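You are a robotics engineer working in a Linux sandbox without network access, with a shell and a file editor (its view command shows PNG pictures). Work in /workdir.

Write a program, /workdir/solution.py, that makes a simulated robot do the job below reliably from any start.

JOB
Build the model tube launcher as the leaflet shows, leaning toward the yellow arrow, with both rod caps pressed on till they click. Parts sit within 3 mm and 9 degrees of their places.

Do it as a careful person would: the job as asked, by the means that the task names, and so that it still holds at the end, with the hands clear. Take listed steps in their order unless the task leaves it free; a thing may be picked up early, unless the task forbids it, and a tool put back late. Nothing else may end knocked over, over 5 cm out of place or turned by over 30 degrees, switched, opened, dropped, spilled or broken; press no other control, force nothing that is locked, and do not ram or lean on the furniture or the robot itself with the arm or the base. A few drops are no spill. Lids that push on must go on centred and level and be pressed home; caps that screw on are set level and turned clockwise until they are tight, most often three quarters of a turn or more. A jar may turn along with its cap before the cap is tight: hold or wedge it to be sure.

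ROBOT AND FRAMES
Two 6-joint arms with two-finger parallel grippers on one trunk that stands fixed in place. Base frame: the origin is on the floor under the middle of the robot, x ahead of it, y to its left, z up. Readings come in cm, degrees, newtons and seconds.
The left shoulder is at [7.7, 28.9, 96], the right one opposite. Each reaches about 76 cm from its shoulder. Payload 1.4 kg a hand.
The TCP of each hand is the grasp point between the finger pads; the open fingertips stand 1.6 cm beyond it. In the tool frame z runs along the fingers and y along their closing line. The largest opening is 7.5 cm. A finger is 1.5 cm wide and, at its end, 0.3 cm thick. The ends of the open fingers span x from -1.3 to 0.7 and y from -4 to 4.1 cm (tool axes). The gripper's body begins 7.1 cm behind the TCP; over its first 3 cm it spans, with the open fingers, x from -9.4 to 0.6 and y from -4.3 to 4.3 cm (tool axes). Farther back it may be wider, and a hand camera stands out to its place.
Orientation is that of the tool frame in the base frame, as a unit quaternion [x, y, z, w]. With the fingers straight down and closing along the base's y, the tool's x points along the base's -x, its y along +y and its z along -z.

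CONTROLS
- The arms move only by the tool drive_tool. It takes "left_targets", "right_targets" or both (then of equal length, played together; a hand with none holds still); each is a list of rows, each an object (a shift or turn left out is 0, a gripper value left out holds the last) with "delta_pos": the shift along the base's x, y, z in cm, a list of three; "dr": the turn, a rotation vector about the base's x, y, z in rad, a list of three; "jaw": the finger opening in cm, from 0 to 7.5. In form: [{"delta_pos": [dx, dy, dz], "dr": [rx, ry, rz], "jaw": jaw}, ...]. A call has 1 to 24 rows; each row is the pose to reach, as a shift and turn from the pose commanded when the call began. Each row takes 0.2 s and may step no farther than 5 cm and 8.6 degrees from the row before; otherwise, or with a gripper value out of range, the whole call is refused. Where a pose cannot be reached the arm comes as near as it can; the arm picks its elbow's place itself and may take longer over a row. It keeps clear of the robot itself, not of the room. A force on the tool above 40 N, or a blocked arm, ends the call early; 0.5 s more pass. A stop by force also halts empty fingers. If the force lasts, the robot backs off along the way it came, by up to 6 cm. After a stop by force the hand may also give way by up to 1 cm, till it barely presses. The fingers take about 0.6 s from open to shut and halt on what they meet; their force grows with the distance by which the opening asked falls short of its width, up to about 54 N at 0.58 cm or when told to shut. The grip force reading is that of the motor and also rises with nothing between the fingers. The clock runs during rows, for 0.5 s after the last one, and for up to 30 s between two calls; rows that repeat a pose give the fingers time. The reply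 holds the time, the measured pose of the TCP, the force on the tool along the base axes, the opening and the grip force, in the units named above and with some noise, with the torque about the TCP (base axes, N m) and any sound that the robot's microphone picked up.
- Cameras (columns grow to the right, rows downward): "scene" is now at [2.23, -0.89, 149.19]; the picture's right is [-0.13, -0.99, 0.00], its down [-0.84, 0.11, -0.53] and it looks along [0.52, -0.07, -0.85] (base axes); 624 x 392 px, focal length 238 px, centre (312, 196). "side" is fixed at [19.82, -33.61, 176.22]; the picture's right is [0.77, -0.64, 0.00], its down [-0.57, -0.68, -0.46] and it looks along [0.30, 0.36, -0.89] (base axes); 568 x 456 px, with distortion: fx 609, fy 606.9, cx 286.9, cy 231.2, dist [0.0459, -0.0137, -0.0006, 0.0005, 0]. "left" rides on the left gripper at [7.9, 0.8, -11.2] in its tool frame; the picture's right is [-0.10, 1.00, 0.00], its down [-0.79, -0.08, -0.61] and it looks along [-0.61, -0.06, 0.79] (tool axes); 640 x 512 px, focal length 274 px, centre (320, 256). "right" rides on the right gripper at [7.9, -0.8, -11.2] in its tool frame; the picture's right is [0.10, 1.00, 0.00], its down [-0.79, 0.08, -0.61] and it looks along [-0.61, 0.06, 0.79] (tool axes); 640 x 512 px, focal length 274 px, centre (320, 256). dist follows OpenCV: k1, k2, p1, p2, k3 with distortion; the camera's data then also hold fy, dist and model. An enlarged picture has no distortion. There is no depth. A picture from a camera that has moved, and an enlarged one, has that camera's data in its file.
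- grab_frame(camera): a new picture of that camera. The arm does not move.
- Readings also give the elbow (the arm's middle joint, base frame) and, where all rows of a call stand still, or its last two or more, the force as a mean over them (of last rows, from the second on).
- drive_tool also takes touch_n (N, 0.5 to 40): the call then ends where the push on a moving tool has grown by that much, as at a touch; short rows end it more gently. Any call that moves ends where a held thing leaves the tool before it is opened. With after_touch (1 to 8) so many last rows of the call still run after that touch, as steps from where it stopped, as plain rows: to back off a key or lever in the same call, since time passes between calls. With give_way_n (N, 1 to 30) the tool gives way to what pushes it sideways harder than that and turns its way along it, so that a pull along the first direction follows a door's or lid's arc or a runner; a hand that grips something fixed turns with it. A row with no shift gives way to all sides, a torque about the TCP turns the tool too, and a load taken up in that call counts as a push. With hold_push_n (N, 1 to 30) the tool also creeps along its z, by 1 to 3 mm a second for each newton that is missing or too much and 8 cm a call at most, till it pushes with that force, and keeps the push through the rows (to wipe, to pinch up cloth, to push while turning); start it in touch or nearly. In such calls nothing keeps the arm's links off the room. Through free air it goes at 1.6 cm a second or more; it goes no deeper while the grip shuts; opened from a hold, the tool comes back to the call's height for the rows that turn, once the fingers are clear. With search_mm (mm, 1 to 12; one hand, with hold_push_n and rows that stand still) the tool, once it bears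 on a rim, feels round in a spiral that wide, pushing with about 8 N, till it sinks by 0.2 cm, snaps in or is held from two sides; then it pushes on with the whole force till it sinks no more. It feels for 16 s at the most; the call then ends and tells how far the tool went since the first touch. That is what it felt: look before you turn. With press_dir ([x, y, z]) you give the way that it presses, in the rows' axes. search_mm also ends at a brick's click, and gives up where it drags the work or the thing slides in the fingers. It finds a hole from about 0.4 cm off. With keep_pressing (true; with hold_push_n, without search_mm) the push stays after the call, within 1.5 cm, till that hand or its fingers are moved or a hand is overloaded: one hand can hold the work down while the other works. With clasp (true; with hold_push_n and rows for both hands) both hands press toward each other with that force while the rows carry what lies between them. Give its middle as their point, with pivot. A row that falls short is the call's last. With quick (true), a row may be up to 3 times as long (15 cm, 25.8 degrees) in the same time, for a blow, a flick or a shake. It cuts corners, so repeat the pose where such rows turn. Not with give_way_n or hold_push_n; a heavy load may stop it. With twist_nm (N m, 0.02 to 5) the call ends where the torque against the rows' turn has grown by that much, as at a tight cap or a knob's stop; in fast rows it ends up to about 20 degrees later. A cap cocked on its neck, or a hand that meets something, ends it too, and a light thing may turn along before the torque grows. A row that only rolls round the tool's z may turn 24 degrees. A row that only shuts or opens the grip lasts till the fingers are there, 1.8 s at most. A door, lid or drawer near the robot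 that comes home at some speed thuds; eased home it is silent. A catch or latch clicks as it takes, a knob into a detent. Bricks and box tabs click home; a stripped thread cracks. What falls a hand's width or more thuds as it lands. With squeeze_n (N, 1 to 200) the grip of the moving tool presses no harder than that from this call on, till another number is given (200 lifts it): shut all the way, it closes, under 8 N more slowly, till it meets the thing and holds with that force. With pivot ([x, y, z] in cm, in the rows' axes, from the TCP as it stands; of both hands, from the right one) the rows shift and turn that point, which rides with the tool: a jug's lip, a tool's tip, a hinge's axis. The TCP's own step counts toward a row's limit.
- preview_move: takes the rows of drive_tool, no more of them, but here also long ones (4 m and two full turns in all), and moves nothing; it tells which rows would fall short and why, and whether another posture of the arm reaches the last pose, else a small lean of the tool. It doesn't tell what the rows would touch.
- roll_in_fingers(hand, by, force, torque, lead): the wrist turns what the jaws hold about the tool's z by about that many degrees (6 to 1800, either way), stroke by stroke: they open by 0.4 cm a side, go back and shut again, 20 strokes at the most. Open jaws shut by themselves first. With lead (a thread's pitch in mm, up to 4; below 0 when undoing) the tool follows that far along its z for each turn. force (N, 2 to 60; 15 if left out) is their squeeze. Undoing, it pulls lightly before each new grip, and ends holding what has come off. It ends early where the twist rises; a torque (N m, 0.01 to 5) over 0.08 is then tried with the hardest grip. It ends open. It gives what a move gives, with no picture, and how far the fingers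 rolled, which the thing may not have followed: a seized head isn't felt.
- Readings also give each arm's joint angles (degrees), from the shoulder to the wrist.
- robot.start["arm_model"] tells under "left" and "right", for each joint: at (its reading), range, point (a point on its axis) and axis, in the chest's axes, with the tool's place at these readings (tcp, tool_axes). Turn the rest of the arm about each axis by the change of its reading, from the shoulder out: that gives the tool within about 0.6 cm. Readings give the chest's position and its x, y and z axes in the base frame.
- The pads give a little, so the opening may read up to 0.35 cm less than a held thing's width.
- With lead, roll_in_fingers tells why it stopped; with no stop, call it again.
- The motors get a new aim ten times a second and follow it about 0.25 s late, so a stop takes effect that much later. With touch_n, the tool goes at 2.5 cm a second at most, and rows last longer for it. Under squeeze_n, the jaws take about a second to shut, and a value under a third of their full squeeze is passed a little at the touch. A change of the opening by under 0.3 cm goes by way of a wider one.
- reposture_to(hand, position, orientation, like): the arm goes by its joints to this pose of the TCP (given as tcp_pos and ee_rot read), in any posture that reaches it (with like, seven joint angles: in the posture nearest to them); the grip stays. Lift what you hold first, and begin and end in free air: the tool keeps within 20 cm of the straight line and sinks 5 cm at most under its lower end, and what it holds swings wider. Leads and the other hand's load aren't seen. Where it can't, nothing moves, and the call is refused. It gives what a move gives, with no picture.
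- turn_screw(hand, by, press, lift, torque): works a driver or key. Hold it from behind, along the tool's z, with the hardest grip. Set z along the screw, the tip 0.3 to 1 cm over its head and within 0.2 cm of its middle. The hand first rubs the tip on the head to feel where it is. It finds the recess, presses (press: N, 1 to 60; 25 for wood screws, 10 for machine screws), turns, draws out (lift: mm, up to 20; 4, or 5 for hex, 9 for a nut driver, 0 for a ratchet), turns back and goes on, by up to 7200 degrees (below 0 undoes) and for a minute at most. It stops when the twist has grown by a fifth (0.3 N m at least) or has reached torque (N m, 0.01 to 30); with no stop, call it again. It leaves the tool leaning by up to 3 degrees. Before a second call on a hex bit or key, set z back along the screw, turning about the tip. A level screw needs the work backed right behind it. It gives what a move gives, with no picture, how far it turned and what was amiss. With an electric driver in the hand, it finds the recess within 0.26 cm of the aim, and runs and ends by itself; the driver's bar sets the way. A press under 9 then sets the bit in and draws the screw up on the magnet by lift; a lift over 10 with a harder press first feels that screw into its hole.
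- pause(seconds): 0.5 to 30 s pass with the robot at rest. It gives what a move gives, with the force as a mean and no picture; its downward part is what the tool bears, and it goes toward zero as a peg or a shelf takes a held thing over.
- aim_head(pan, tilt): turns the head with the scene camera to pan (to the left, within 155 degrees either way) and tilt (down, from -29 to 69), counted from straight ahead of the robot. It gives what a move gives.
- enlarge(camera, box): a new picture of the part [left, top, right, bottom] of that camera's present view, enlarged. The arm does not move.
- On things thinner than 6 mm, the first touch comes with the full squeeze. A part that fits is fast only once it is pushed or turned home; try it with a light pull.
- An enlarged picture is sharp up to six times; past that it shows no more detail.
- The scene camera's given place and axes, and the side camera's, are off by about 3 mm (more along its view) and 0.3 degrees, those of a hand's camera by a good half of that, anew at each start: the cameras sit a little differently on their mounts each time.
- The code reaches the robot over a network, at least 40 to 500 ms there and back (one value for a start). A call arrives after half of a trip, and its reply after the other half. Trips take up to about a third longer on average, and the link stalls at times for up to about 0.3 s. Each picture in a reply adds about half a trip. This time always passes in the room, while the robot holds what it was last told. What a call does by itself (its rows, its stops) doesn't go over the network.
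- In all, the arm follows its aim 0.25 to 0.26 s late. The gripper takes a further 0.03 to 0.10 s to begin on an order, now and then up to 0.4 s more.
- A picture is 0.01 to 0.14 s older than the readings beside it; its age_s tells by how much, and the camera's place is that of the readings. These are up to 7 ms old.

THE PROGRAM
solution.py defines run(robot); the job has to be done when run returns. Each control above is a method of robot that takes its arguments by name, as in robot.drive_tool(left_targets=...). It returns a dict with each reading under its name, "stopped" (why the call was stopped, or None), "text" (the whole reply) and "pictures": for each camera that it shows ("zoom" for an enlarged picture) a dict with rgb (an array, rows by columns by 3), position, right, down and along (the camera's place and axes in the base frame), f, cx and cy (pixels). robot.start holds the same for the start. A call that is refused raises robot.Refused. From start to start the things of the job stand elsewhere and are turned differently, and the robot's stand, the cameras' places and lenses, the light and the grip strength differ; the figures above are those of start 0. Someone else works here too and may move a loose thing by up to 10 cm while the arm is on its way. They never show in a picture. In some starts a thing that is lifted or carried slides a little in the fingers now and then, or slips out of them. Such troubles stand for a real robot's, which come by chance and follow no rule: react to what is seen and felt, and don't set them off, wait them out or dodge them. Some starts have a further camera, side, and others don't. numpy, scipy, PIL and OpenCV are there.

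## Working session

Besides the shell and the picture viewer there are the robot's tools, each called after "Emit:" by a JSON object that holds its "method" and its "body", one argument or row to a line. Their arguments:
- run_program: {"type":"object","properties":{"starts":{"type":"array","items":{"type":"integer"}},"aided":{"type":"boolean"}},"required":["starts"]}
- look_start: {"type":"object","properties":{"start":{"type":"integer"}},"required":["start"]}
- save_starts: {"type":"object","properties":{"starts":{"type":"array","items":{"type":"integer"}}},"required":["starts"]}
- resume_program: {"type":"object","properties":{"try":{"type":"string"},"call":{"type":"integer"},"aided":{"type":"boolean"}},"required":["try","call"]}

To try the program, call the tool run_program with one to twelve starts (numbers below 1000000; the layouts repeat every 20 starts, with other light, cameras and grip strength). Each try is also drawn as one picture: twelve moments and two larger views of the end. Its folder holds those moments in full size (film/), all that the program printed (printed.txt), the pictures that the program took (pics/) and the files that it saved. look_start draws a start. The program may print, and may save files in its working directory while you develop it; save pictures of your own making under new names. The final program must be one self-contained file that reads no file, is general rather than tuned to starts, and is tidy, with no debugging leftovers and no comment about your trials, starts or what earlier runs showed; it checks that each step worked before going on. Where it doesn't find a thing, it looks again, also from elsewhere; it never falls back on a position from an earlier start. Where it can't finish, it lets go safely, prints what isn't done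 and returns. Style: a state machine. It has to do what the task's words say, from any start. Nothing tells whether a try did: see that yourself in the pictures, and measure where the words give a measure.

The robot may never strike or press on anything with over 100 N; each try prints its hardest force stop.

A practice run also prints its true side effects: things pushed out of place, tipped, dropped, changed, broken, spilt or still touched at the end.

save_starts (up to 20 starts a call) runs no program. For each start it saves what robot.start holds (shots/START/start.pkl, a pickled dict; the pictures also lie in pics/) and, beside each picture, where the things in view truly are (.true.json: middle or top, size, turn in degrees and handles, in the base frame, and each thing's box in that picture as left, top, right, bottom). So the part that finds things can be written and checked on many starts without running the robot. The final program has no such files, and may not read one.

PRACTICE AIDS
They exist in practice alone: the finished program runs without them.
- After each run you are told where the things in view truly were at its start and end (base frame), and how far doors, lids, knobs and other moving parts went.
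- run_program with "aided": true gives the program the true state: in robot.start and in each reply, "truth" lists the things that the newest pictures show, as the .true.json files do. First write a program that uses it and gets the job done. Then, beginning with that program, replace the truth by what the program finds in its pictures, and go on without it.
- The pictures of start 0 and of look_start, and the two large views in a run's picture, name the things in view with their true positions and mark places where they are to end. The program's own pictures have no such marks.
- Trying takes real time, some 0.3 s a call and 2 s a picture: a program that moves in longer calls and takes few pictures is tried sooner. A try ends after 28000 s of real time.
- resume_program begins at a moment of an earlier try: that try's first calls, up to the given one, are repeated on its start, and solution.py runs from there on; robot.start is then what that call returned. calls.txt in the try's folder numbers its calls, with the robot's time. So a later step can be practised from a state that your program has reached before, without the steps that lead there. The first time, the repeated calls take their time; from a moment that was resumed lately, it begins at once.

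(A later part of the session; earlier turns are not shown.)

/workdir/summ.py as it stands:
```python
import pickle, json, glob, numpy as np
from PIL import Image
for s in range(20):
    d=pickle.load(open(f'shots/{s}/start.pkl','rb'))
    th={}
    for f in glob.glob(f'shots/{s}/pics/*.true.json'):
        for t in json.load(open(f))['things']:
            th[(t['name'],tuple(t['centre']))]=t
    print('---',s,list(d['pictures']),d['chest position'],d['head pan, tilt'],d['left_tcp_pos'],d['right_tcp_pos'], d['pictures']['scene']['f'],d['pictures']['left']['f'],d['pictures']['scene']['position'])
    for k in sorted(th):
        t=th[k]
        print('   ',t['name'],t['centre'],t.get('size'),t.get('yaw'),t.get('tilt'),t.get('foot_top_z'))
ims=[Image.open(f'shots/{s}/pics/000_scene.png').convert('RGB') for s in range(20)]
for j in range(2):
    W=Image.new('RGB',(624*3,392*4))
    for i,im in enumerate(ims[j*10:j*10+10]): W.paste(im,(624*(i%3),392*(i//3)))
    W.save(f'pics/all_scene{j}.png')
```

View /workdir/pics/all_scene0.png

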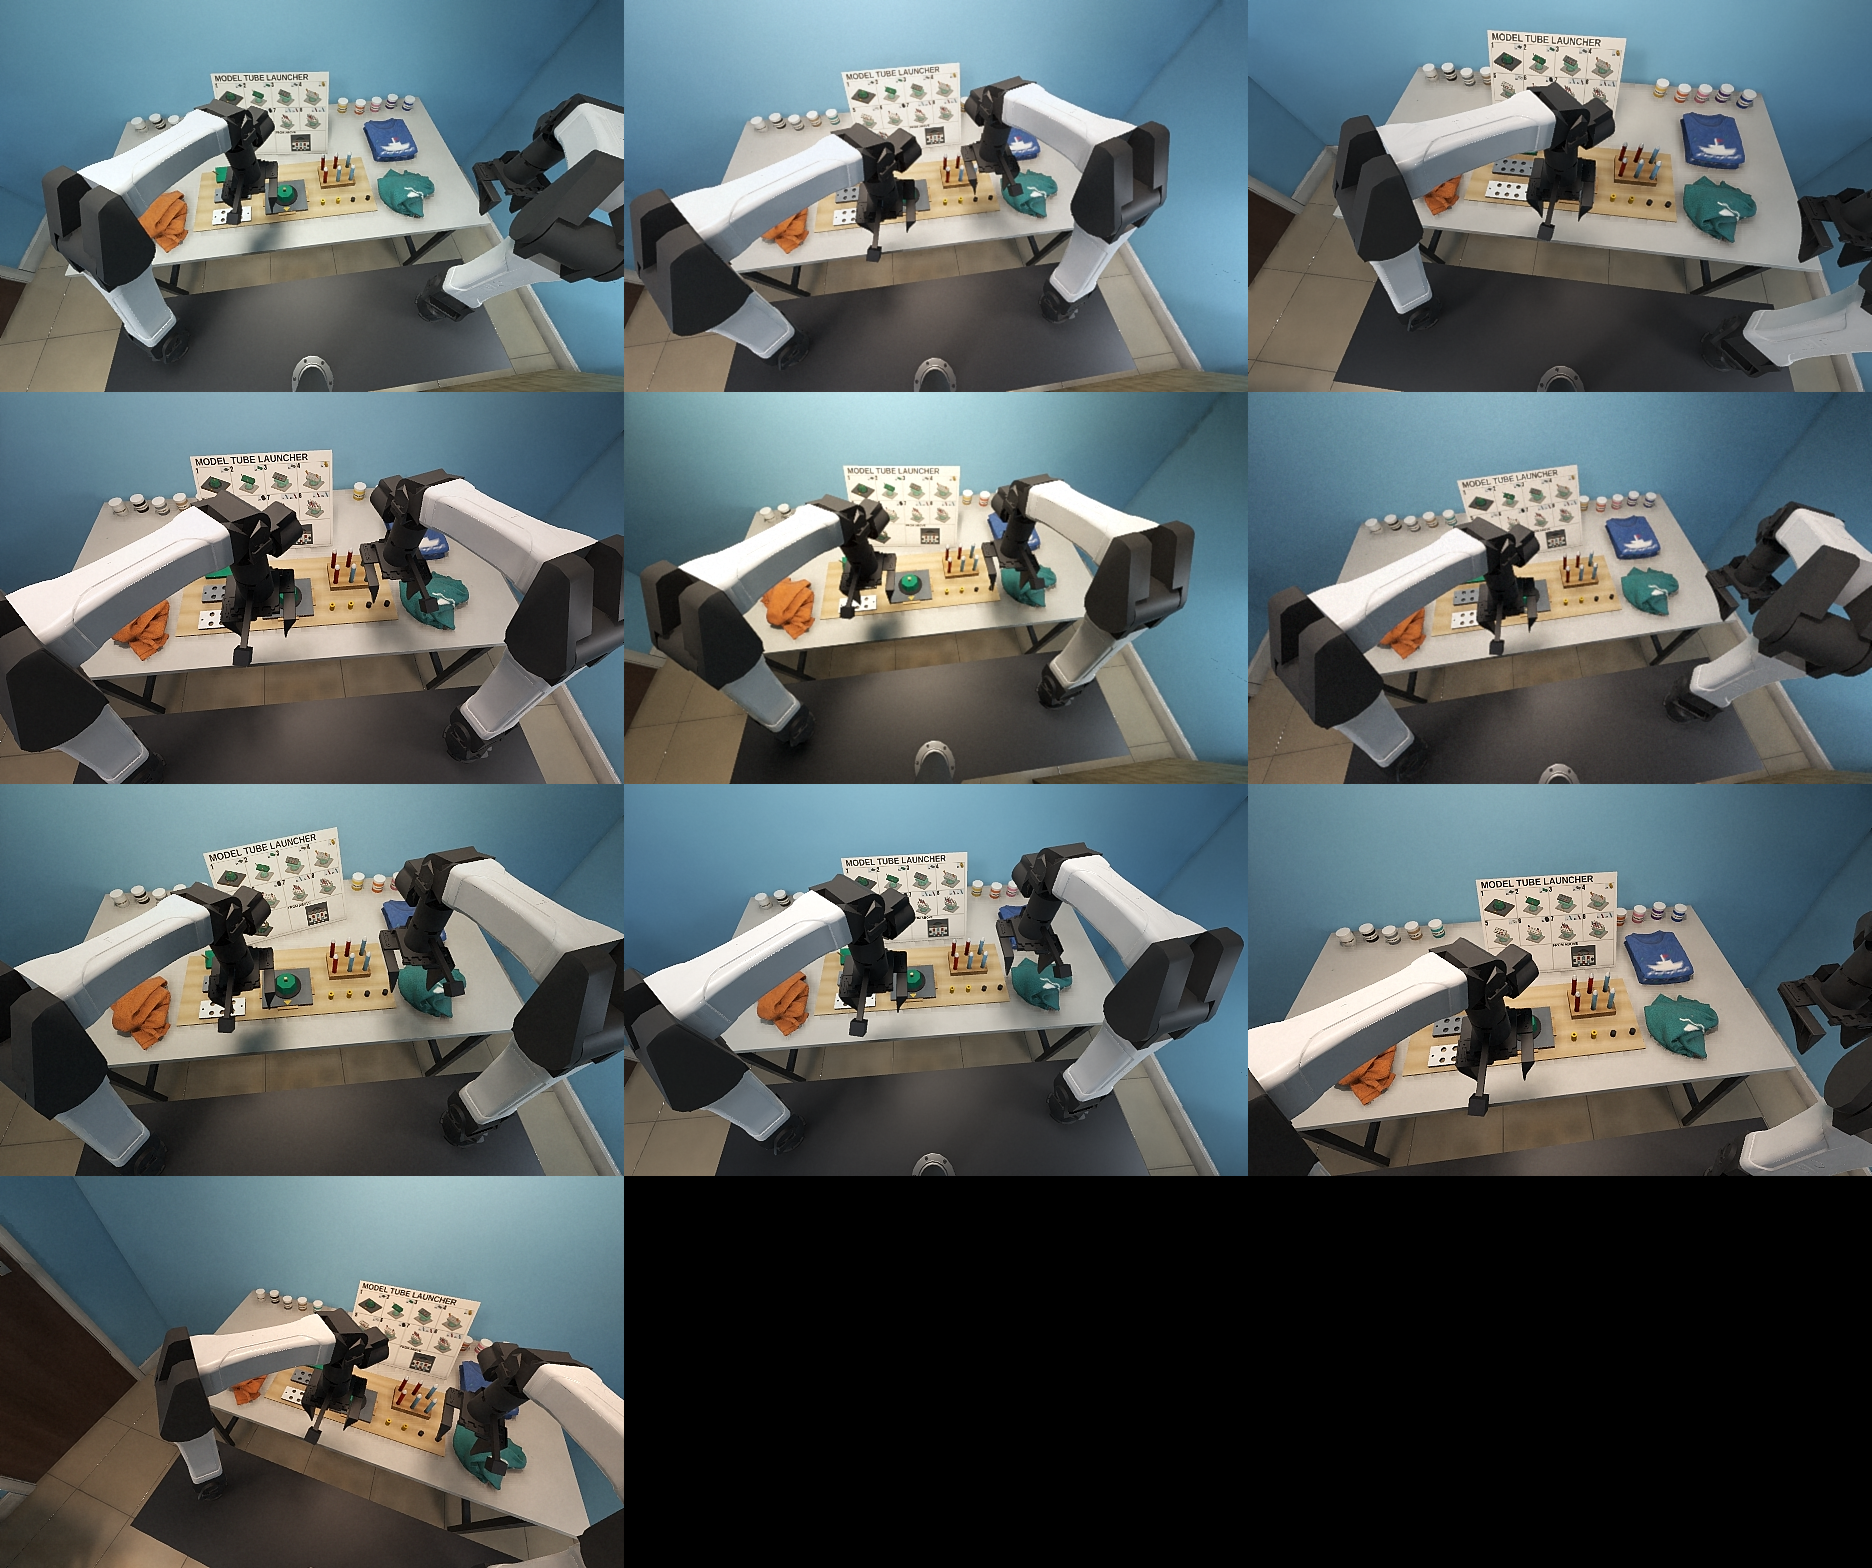

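```bash
cd /workdir; python3 summ.py > summ.txt; grep -v '^---' summ.txt | sort | uniq -c; grep '^---' summ.txt | tail -7
cat > solution.py <<'E'
import numpy as np
from scipy.spatial.transform import Rotation as R
def run(robot):
    s=robot.start
    # move both arms aside
    def mv(hand,cur,p):
        d=np.array(p)-np.array(cur); n=int(np.ceil(np.linalg.norm(d)/4))
        return robot.drive_tool(**{hand+'_targets':[{'delta_pos':list(d*(i+1)/n)} for i in range(n)]})
    r=mv('left',s['left_tcp_pos'],[25,45,102]); print(r['text']); print(r.keys(), r['pictures'].keys())
    r=mv('right',s['right_tcp_pos'],[25,-45,102])
    r=robot.aim_head(pan=0,tilt=48); print(r['text'])
    r=robot.grab_frame(camera='scene'); print(r['text'])
    r=robot.grab_frame(camera='side')
    r=robot.enlarge(camera='scene',box=[250,110,380,210]); print(r['text']); print({k:(v if k!='rgb' else v.shape) for k,v in r['pictures']['zoom'].items()})
    r=robot.enlarge(camera='side',box=[300,0,545,260])
    r=robot.enlarge(camera='side',box=[170,110,310,250])
    r=robot.enlarge(camera='side',box=[215,200,345,330])
    r=robot.enlarge(camera='side',box=[290,260,440,420])
E
```

```text
     20     blue launch tube [52.0, -16.8, 80.3] [1.4, 1.4, 10.4] -90.0 0 [75.1, 85.5]
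     20     blue launch tube [52.0, -21.6, 80.3] [1.4, 1.4, 10.4] -90.0 0 [75.1, 85.5]
     20     blue launch tube [58.0, -21.6, 80.3] [1.4, 1.4, 10.4] -90.0 0 [75.1, 85.5]
     20     breech plate [51.9, 22.0, 75.5] [13.0, 5.6, 1.4] -90.0 0 [74.8, 76.2]
     20     guide plate [43.1, 22.0, 75.3] [13.0, 5.6, 1.0] -90.0 0 [74.8, 75.8]
     20     launcher board [51.5, 3.0, 75.5] [64.0, 25.0, 3.0] -90.0 0 [74.0, 77.0]
     20     launcher cradle [59.6, 22.0, 78.4] [13.0, 6.0, 9.4] -90.0 25 [72.9, 84.0]
     20     launcher mount [48.5, 3.0, 77.7] [15.0, 13.0, 5.9] -90.0 0 [74.8, 80.7]
     20     red launch tube [52.0, -12.0, 80.3] [1.4, 1.4, 10.4] -90.0 0 [75.1, 85.5]
     20     red launch tube [58.0, -12.0, 80.3] [1.4, 1.4, 10.4] -90.0 0 [75.1, 85.5]
     20     red launch tube [58.0, -16.8, 80.3] [1.4, 1.4, 10.4] -90.0 0 [75.1, 85.5]
     20     rod cap [44.0, -21.0, 75.6] [1.6, 1.6, 1.7] -90.0 0 [74.8, 76.5]
     20     rod cap [44.0, -26.5, 75.6] [1.6, 1.6, 1.7] -90.0 0 [74.8, 76.5]
     20     spacer [44.0, -10.0, 76.1] [1.5, 1.5, 2.6] -90.0 0 [74.8, 77.4]
     20     spacer [44.0, -15.5, 76.1] [1.5, 1.5, 2.6] -90.0 0 [74.8, 77.4]
     20     teal t-shirt [44.8, -40.5, 76.2] None None None None
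--- 13 ['scene', 'right', 'left', 'side'] [0.0, -0.0, 95.98] [5.6, 54.9] [31.55, 10.91, 96.98] [28.37, -17.38, 98.9] 270.4 274.0 [  2.58   0.7  149.58]
--- 14 ['scene', 'right', 'left', 'side'] [0.0, -0.01, 96.02] [9.7, 56.1] [26.11, 8.73, 101.01] [31.87, -23.56, 102.54] 248.7 274.0 [  2.4    1.19 149.42]
--- 15 ['scene', 'right', 'left', 'side'] [0.0, -0.02, 95.99] [5.3, 57.2] [26.53, 5.59, 97.16] [23.45, -49.45, 100.08] 303.7 274.0 [  2.35   0.65 149.29]
--- 16 ['scene', 'right', 'left', 'side'] [-0.01, 0.0, 95.99] [5.1, 55.3] [26.43, 6.04, 97.18] [32.82, -22.06, 96.98] 291.5 274.0 [  2.55   0.64 149.52]
--- 17 ['scene', 'right', 'left', 'side'] [0.01, 0.01, 96.0] [6.1, 55.4] [31.55, 10.4, 97.07] [32.25, -23.05, 100.29] 241.6 274.0 [  2.53   0.76 149.51]
--- 18 ['scene', 'right', 'left', 'side'] [-0.0, 0.01, 96.01] [-5.7, 57.5] [27.15, 4.52, 97.15] [23.34, -49.12, 96.58] 296.5 274.0 [  2.31  -0.69 149.26]
--- 19 ['scene', 'right', 'left', 'side'] [0.01, 0.0, 96.01] [-6.1, 56.3] [31.51, 10.85, 97.0] [29.52, -15.55, 102.85] 292.6 274.0 [  2.44  -0.76 149.4 ]
```

Emit:
{"method": "run_program", "body": {
  "starts": [0],
  "aided": true
}}

```text
start 0: the program ran to its end; ended at 6 s after 10 calls; force stops 0; side effects: none; picture: runs/002_start0/film.png
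truly, at the start (base frame, cm): launcher cradle middle [59.6, 22.0, 78.4], turned -90.0 degrees; breech plate middle [51.9, 22.0, 75.5], turned -90.0 degrees; spacer middle [44.0, -10.0, 76.1], turned -90.0 degrees; spacer middle [44.0, -15.5, 76.1], turned -90.0 degrees; guide plate middle [43.1, 22.0, 75.3], turned -90.0 degrees; red launch tube middle [58.0, -12.0, 80.3], turned -90.0 degrees; blue launch tube middle [58.0, -21.6, 80.3], turned -90.0 degrees; red launch tube middle [58.0, -16.8, 80.3], turned -90.0 degrees; blue launch tube middle [52.0, -16.8, 80.3], turned -90.0 degrees; red launch tube middle [52.0, -12.0, 80.3], turned -90.0 degrees; blue launch tube middle [52.0, -21.6, 80.3], turned -90.0 degrees; rod cap middle [44.0, -21.0, 75.6], turned -90.0 degrees; rod cap middle [44.0, -26.5, 75.6], turned -90.0 degrees; launcher mount middle [48.5, 3.0, 77.7], turned -90.0 degrees; launcher board middle [51.5, 3.0, 75.5], turned -90.0 degrees; teal t-shirt middle [44.8, -40.5, 76.2], its own corners (two of the hem, then the upper outer ends) [[49.9, -38.2, 74.3], [44.4, -41.1, 74.2], [41.6, -34.3, 74.1], [49.2, -52.0, 74.1]], the middle of its top edge [40.3, -44.0, 74.2], 22% lying open
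truly, at the end (base frame, cm): launcher cradle middle [59.6, 22.0, 78.4], turned -90.0 degrees; breech plate middle [51.9, 22.0, 75.5], turned -90.0 degrees; spacer middle [44.0, -10.0, 76.1], turned -90.0 degrees; spacer middle [44.0, -15.5, 76.1], turned -90.0 degrees; guide plate middle [43.1, 22.0, 75.3], turned -90.0 degrees; red launch tube middle [58.0, -12.0, 80.3], turned -90.0 degrees; blue launch tube middle [58.0, -21.6, 80.3], turned -90.0 degrees; red launch tube middle [58.0, -16.8, 80.3], turned -90.0 degrees; blue launch tube middle [52.0, -16.8, 80.3], turned -90.0 degrees; red launch tube middle [52.0, -12.0, 80.3], turned -90.0 degrees; blue launch tube middle [52.0, -21.6, 80.3], turned -90.0 degrees; rod cap middle [44.0, -21.0, 75.6], turned -90.0 degrees; rod cap middle [44.0, -26.5, 75.6], turned -90.0 degrees; teal t-shirt middle [44.8, -40.5, 76.2], its own corners (two of the hem, then the upper outer ends) [[49.9, -38.2, 74.3], [44.4, -41.1, 74.2], [41.6, -34.3, 74.1], [49.2, -52.0, 74.1]], the middle of its top edge [40.3, -44.0, 74.2], 22% lying open; orange t-shirt middle [46.7, 46.5, 76.5], its own corners (two of the hem, then the upper outer ends) [[45.2, 42.7, 74.2], [50.2, 46.7, 77.9], [57.4, 48.7, 75.8], [36.2, 41.3, 74.1]], the middle of its top edge [52.0, 58.4, 74.5], 22% lying open
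clock: 2.6
left_tcp_pos: [24.97, 44.95, 101.75]
left_ee_rot: [-0.01, 1.0, 0.007, 0.009]
left_ft_force: [-1.9, -0.9, -2.0]
left_moment: [0.0, -0.04, 0.05]
left_opening: 7.5
left_grasp_force: 0.0
left_joint angles: [-32.7, 0.5, 0.0, 95.4, 82.7, 90.1, -31.5]
left_elbow: [7.88, 31.2, 122.4]
right_tcp_pos: [23.51, -49.31, 98.72]
right_ee_rot: [0.008, 1.0, 0.0, -0.002]
right_ft_force: [0.0, 0.3, 0.0]
right_moment: [0.02, -0.03, -0.03]
right_opening: 7.5
right_grasp_force: 0.0
right_joint angles: [-41.4, 4.5, 0.0, 98.3, 77.3, 90.1, -40.5]
right_elbow: [9.1, -32.72, 122.31]
left joints allow a turn about the tool's z of: [80.0, -160.0]
chest position: [-0.02, 0.01, 96.0]
chest axes: [[1.0, 0.0, 0.0], [0.0, 1.0, 0.0], [0.0, 0.0, 1.0]]
head pan, tilt: [-7.4, 58.1]
dict_keys(['stopped', 'text', 'clock', 'left_tcp_pos', 'left_ee_rot', 'left_ft_force', 'left_moment', 'left_opening', 'left_grasp_force', 'left_joint angles', 'left_elbow', 'right_tcp_pos', 'right_ee_rot', 'right_ft_force', 'right_moment', 'right_opening', 'right_grasp_force', 'right_joint angles', 'right_elbow', "left joints allow a turn about the tool's z of", 'chest position', 'chest axes', 'head pan, tilt', 'truth', 'pictures']) dict_keys([])
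clock: 4.9
left_tcp_pos: [24.84, 44.93, 101.8]
left_ee_rot: [0.003, 1.0, 0.003, 0.007]
left_ft_force: [-1.4, -1.0, -1.9]
left_moment: [0.06, -0.04, 0.07]
left_opening: 7.5
left_grasp_force: 0.1
left_joint angles: [-32.7, 0.5, 0.0, 95.3, 83.2, 89.9, -33.1]
left_elbow: [7.88, 31.2, 122.4]
right_tcp_pos: [25.12, -45.16, 101.07]
right_ee_rot: [0.002, 1.0, 0.005, -0.009]
right_ft_force: [-0.2, -0.7, -1.5]
right_moment: [-0.01, -0.02, 0.03]
right_opening: 7.5
right_grasp_force: 0.0
right_joint angles: [-32.8, 3.0, 0.0, 94.6, 83.5, 90.0, -32.6]
right_elbow: [8.9, -31.8, 122.41]
chest position: [-0.02, 0.01, 96.0]
chest axes: [[1.0, 0.0, 0.0], [0.0, 1.0, 0.0], [0.0, 0.0, 1.0]]
head pan, tilt: [0.0, 48.1]
taken
3.92 times; it has an f, cx and cy of its own
{'position': array([ 3.2800e+00, -1.0000e-02,  1.5048e+02]), 'right': array([-3.e-04, -1.e+00,  0.e+00]), 'down': array([-7.438e-01,  2.000e-04, -6.684e-01]), 'along': array([ 6.684e-01, -2.000e-04, -7.438e-01]), 'f': 932.5, 'cx': 300.2, 'cy': 337.1, 'age_s': 0.048, 'rgb': (392, 624, 3)}
```

```bash
cd /workdir; ls -R runs/002_start0; cat runs/002_start0/calls.txt
```

```text
runs/002_start0:
calls.txt
film
film.png
pics
printed.txt
solution.py

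runs/002_start0/film:
00_0s.png
01_0s.png
02_0s.png
03_5s.png
04_5s.png
05_5s.png
06_5s.png
07_5s.png
08_5s.png
09_6s.png
10_6s.png
11_6s.png

runs/002_start0/pics:
000_left.json
000_left.png
000_right.json
000_right.png
000_scene.json
000_scene.png
000_side.json
000_side.png
004_scene.json
004_scene.png
005_side.json
005_side.png
006_zoom.json
006_zoom.png
007_zoom.json
007_zoom.png
008_zoom.json
008_zoom.png
009_zoom.json
009_zoom.png
010_zoom.json
010_zoom.png
1 2.6 s drive_tool
2 3.7 s drive_tool
3 4.9 s aim_head
4 5.0 s grab_frame
5 5.2 s grab_frame
6 5.3 s enlarge
7 5.6 s enlarge
8 5.8 s enlarge
9 5.9 s enlarge
10 6.1 s enlarge
```

View /workdir/runs/002_start0/pics/006_zoom.png

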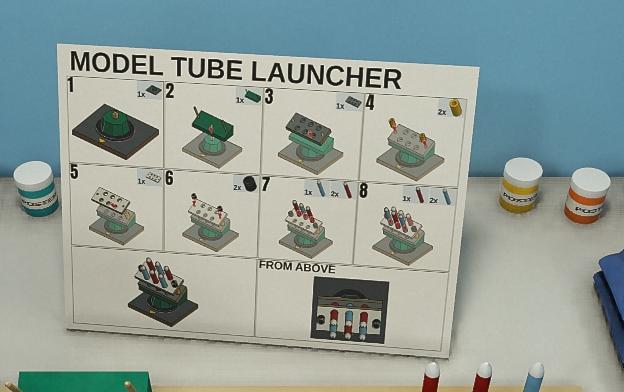

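View /workdir/runs/002_start0/pics/007_zoom.png

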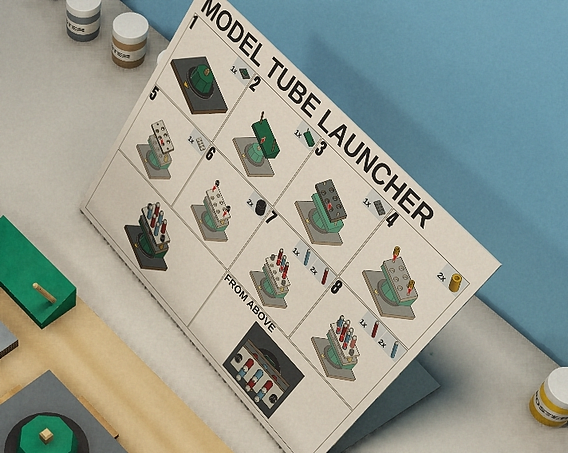

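View /workdir/runs/002_start0/pics/008_zoom.png

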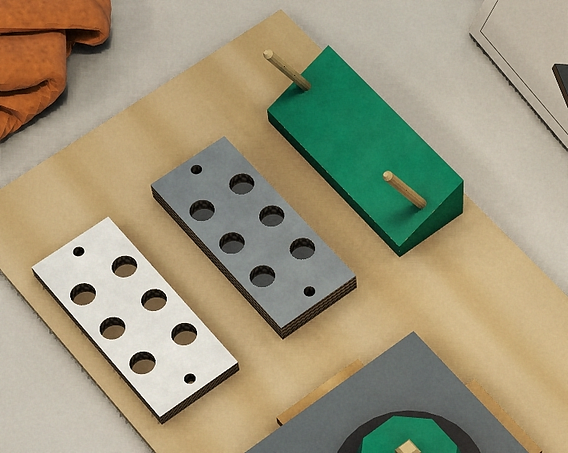

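View /workdir/runs/002_start0/pics/009_zoom.png

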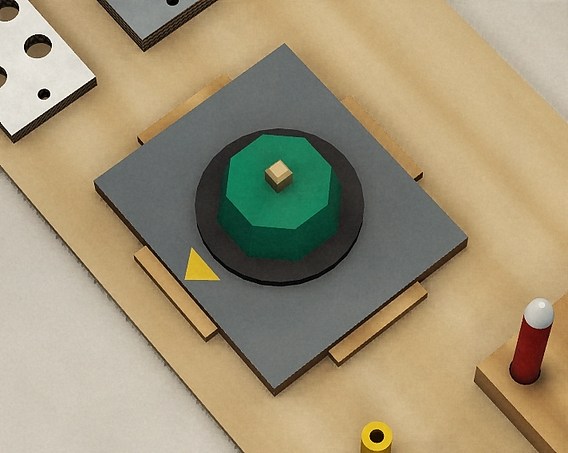

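View /workdir/runs/002_start0/pics/010_zoom.png

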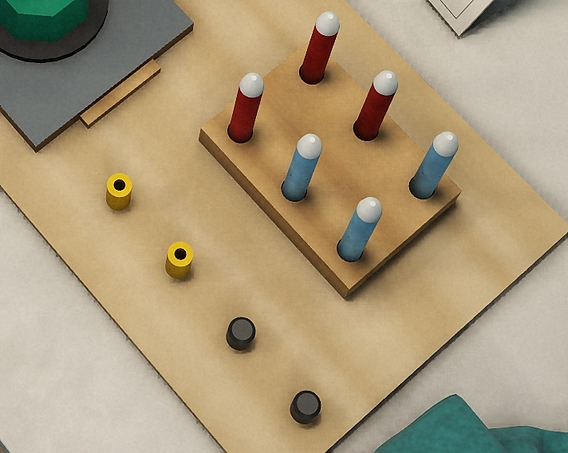

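View /workdir/runs/002_start0/film.png

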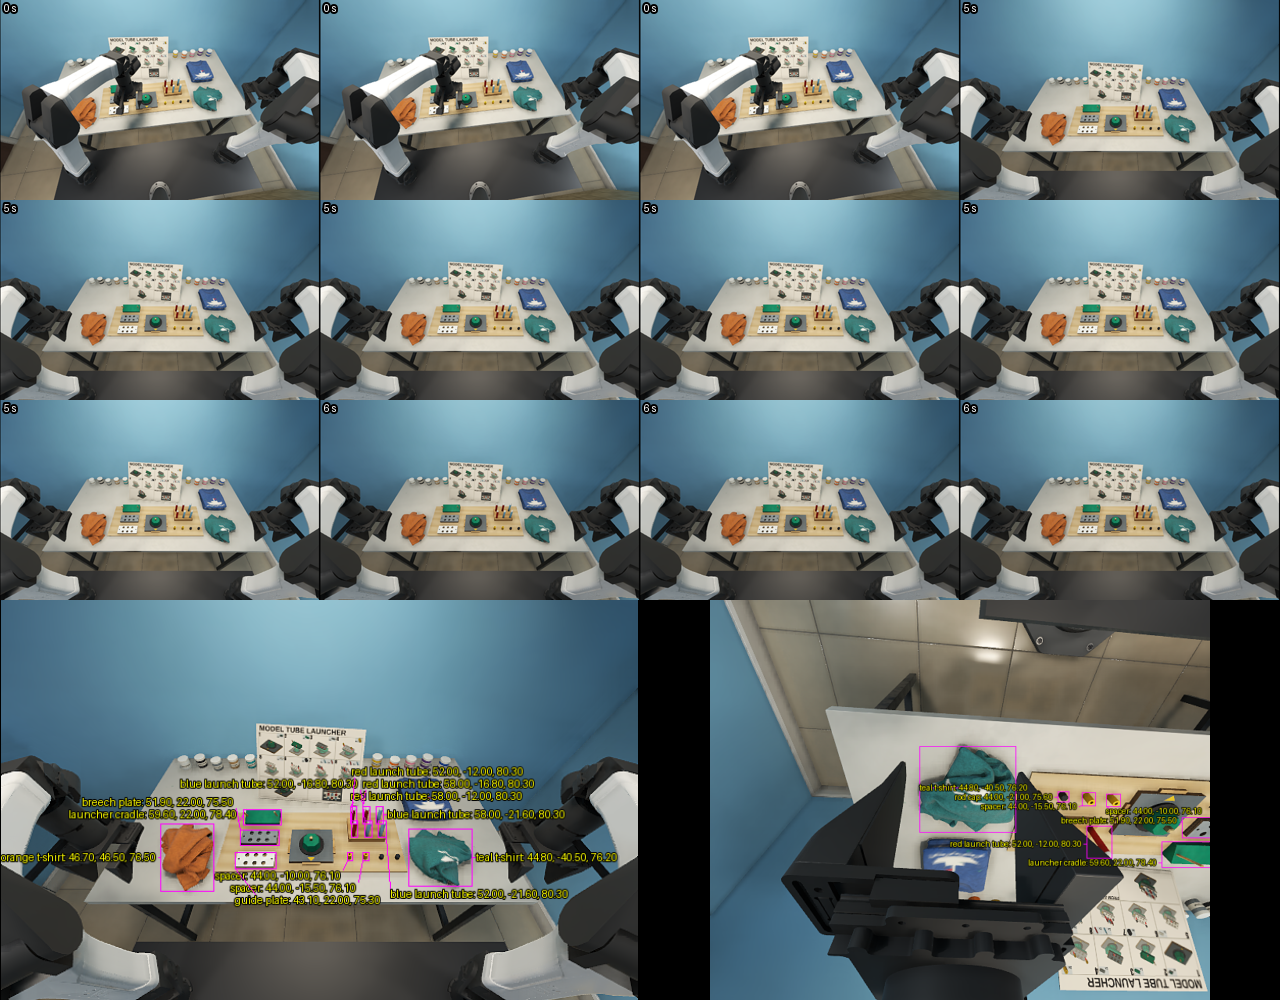

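```bash
cd /workdir; cat > solution.py <<'E'
import numpy as np
from scipy.spatial.transform import Rotation as R
def proj(p,X):
    d=np.array(X)-p['position']; z=d@p['along']
    return p['cx']+p['f']*(d@p['right'])/z, p['cy']+p['f']*(d@p['down'])/z
def run(robot):
    s=robot.start
    def mv(hand,cur,p):
        d=np.array(p)-np.array(cur); n=int(np.ceil(np.linalg.norm(d)/4))
        return robot.drive_tool(**{hand+'_targets':[{'delta_pos':list(d*(i+1)/n)} for i in range(n)]})
    r=mv('left',s['left_tcp_pos'],[25,45,102])
    r=mv('right',s['right_tcp_pos'],[25,-45,102])
    r=robot.aim_head(pan=0,tilt=45)
    r=robot.grab_frame(camera='scene'); p=r['pictures']['scene']
    u,v=proj(p,[73,3,82]); w=p['f']/238*52
    r=robot.enlarge(camera='scene',box=[u-w,v-w*.628,u+w,v+w*.628])
E
```

```text
(no output)
```

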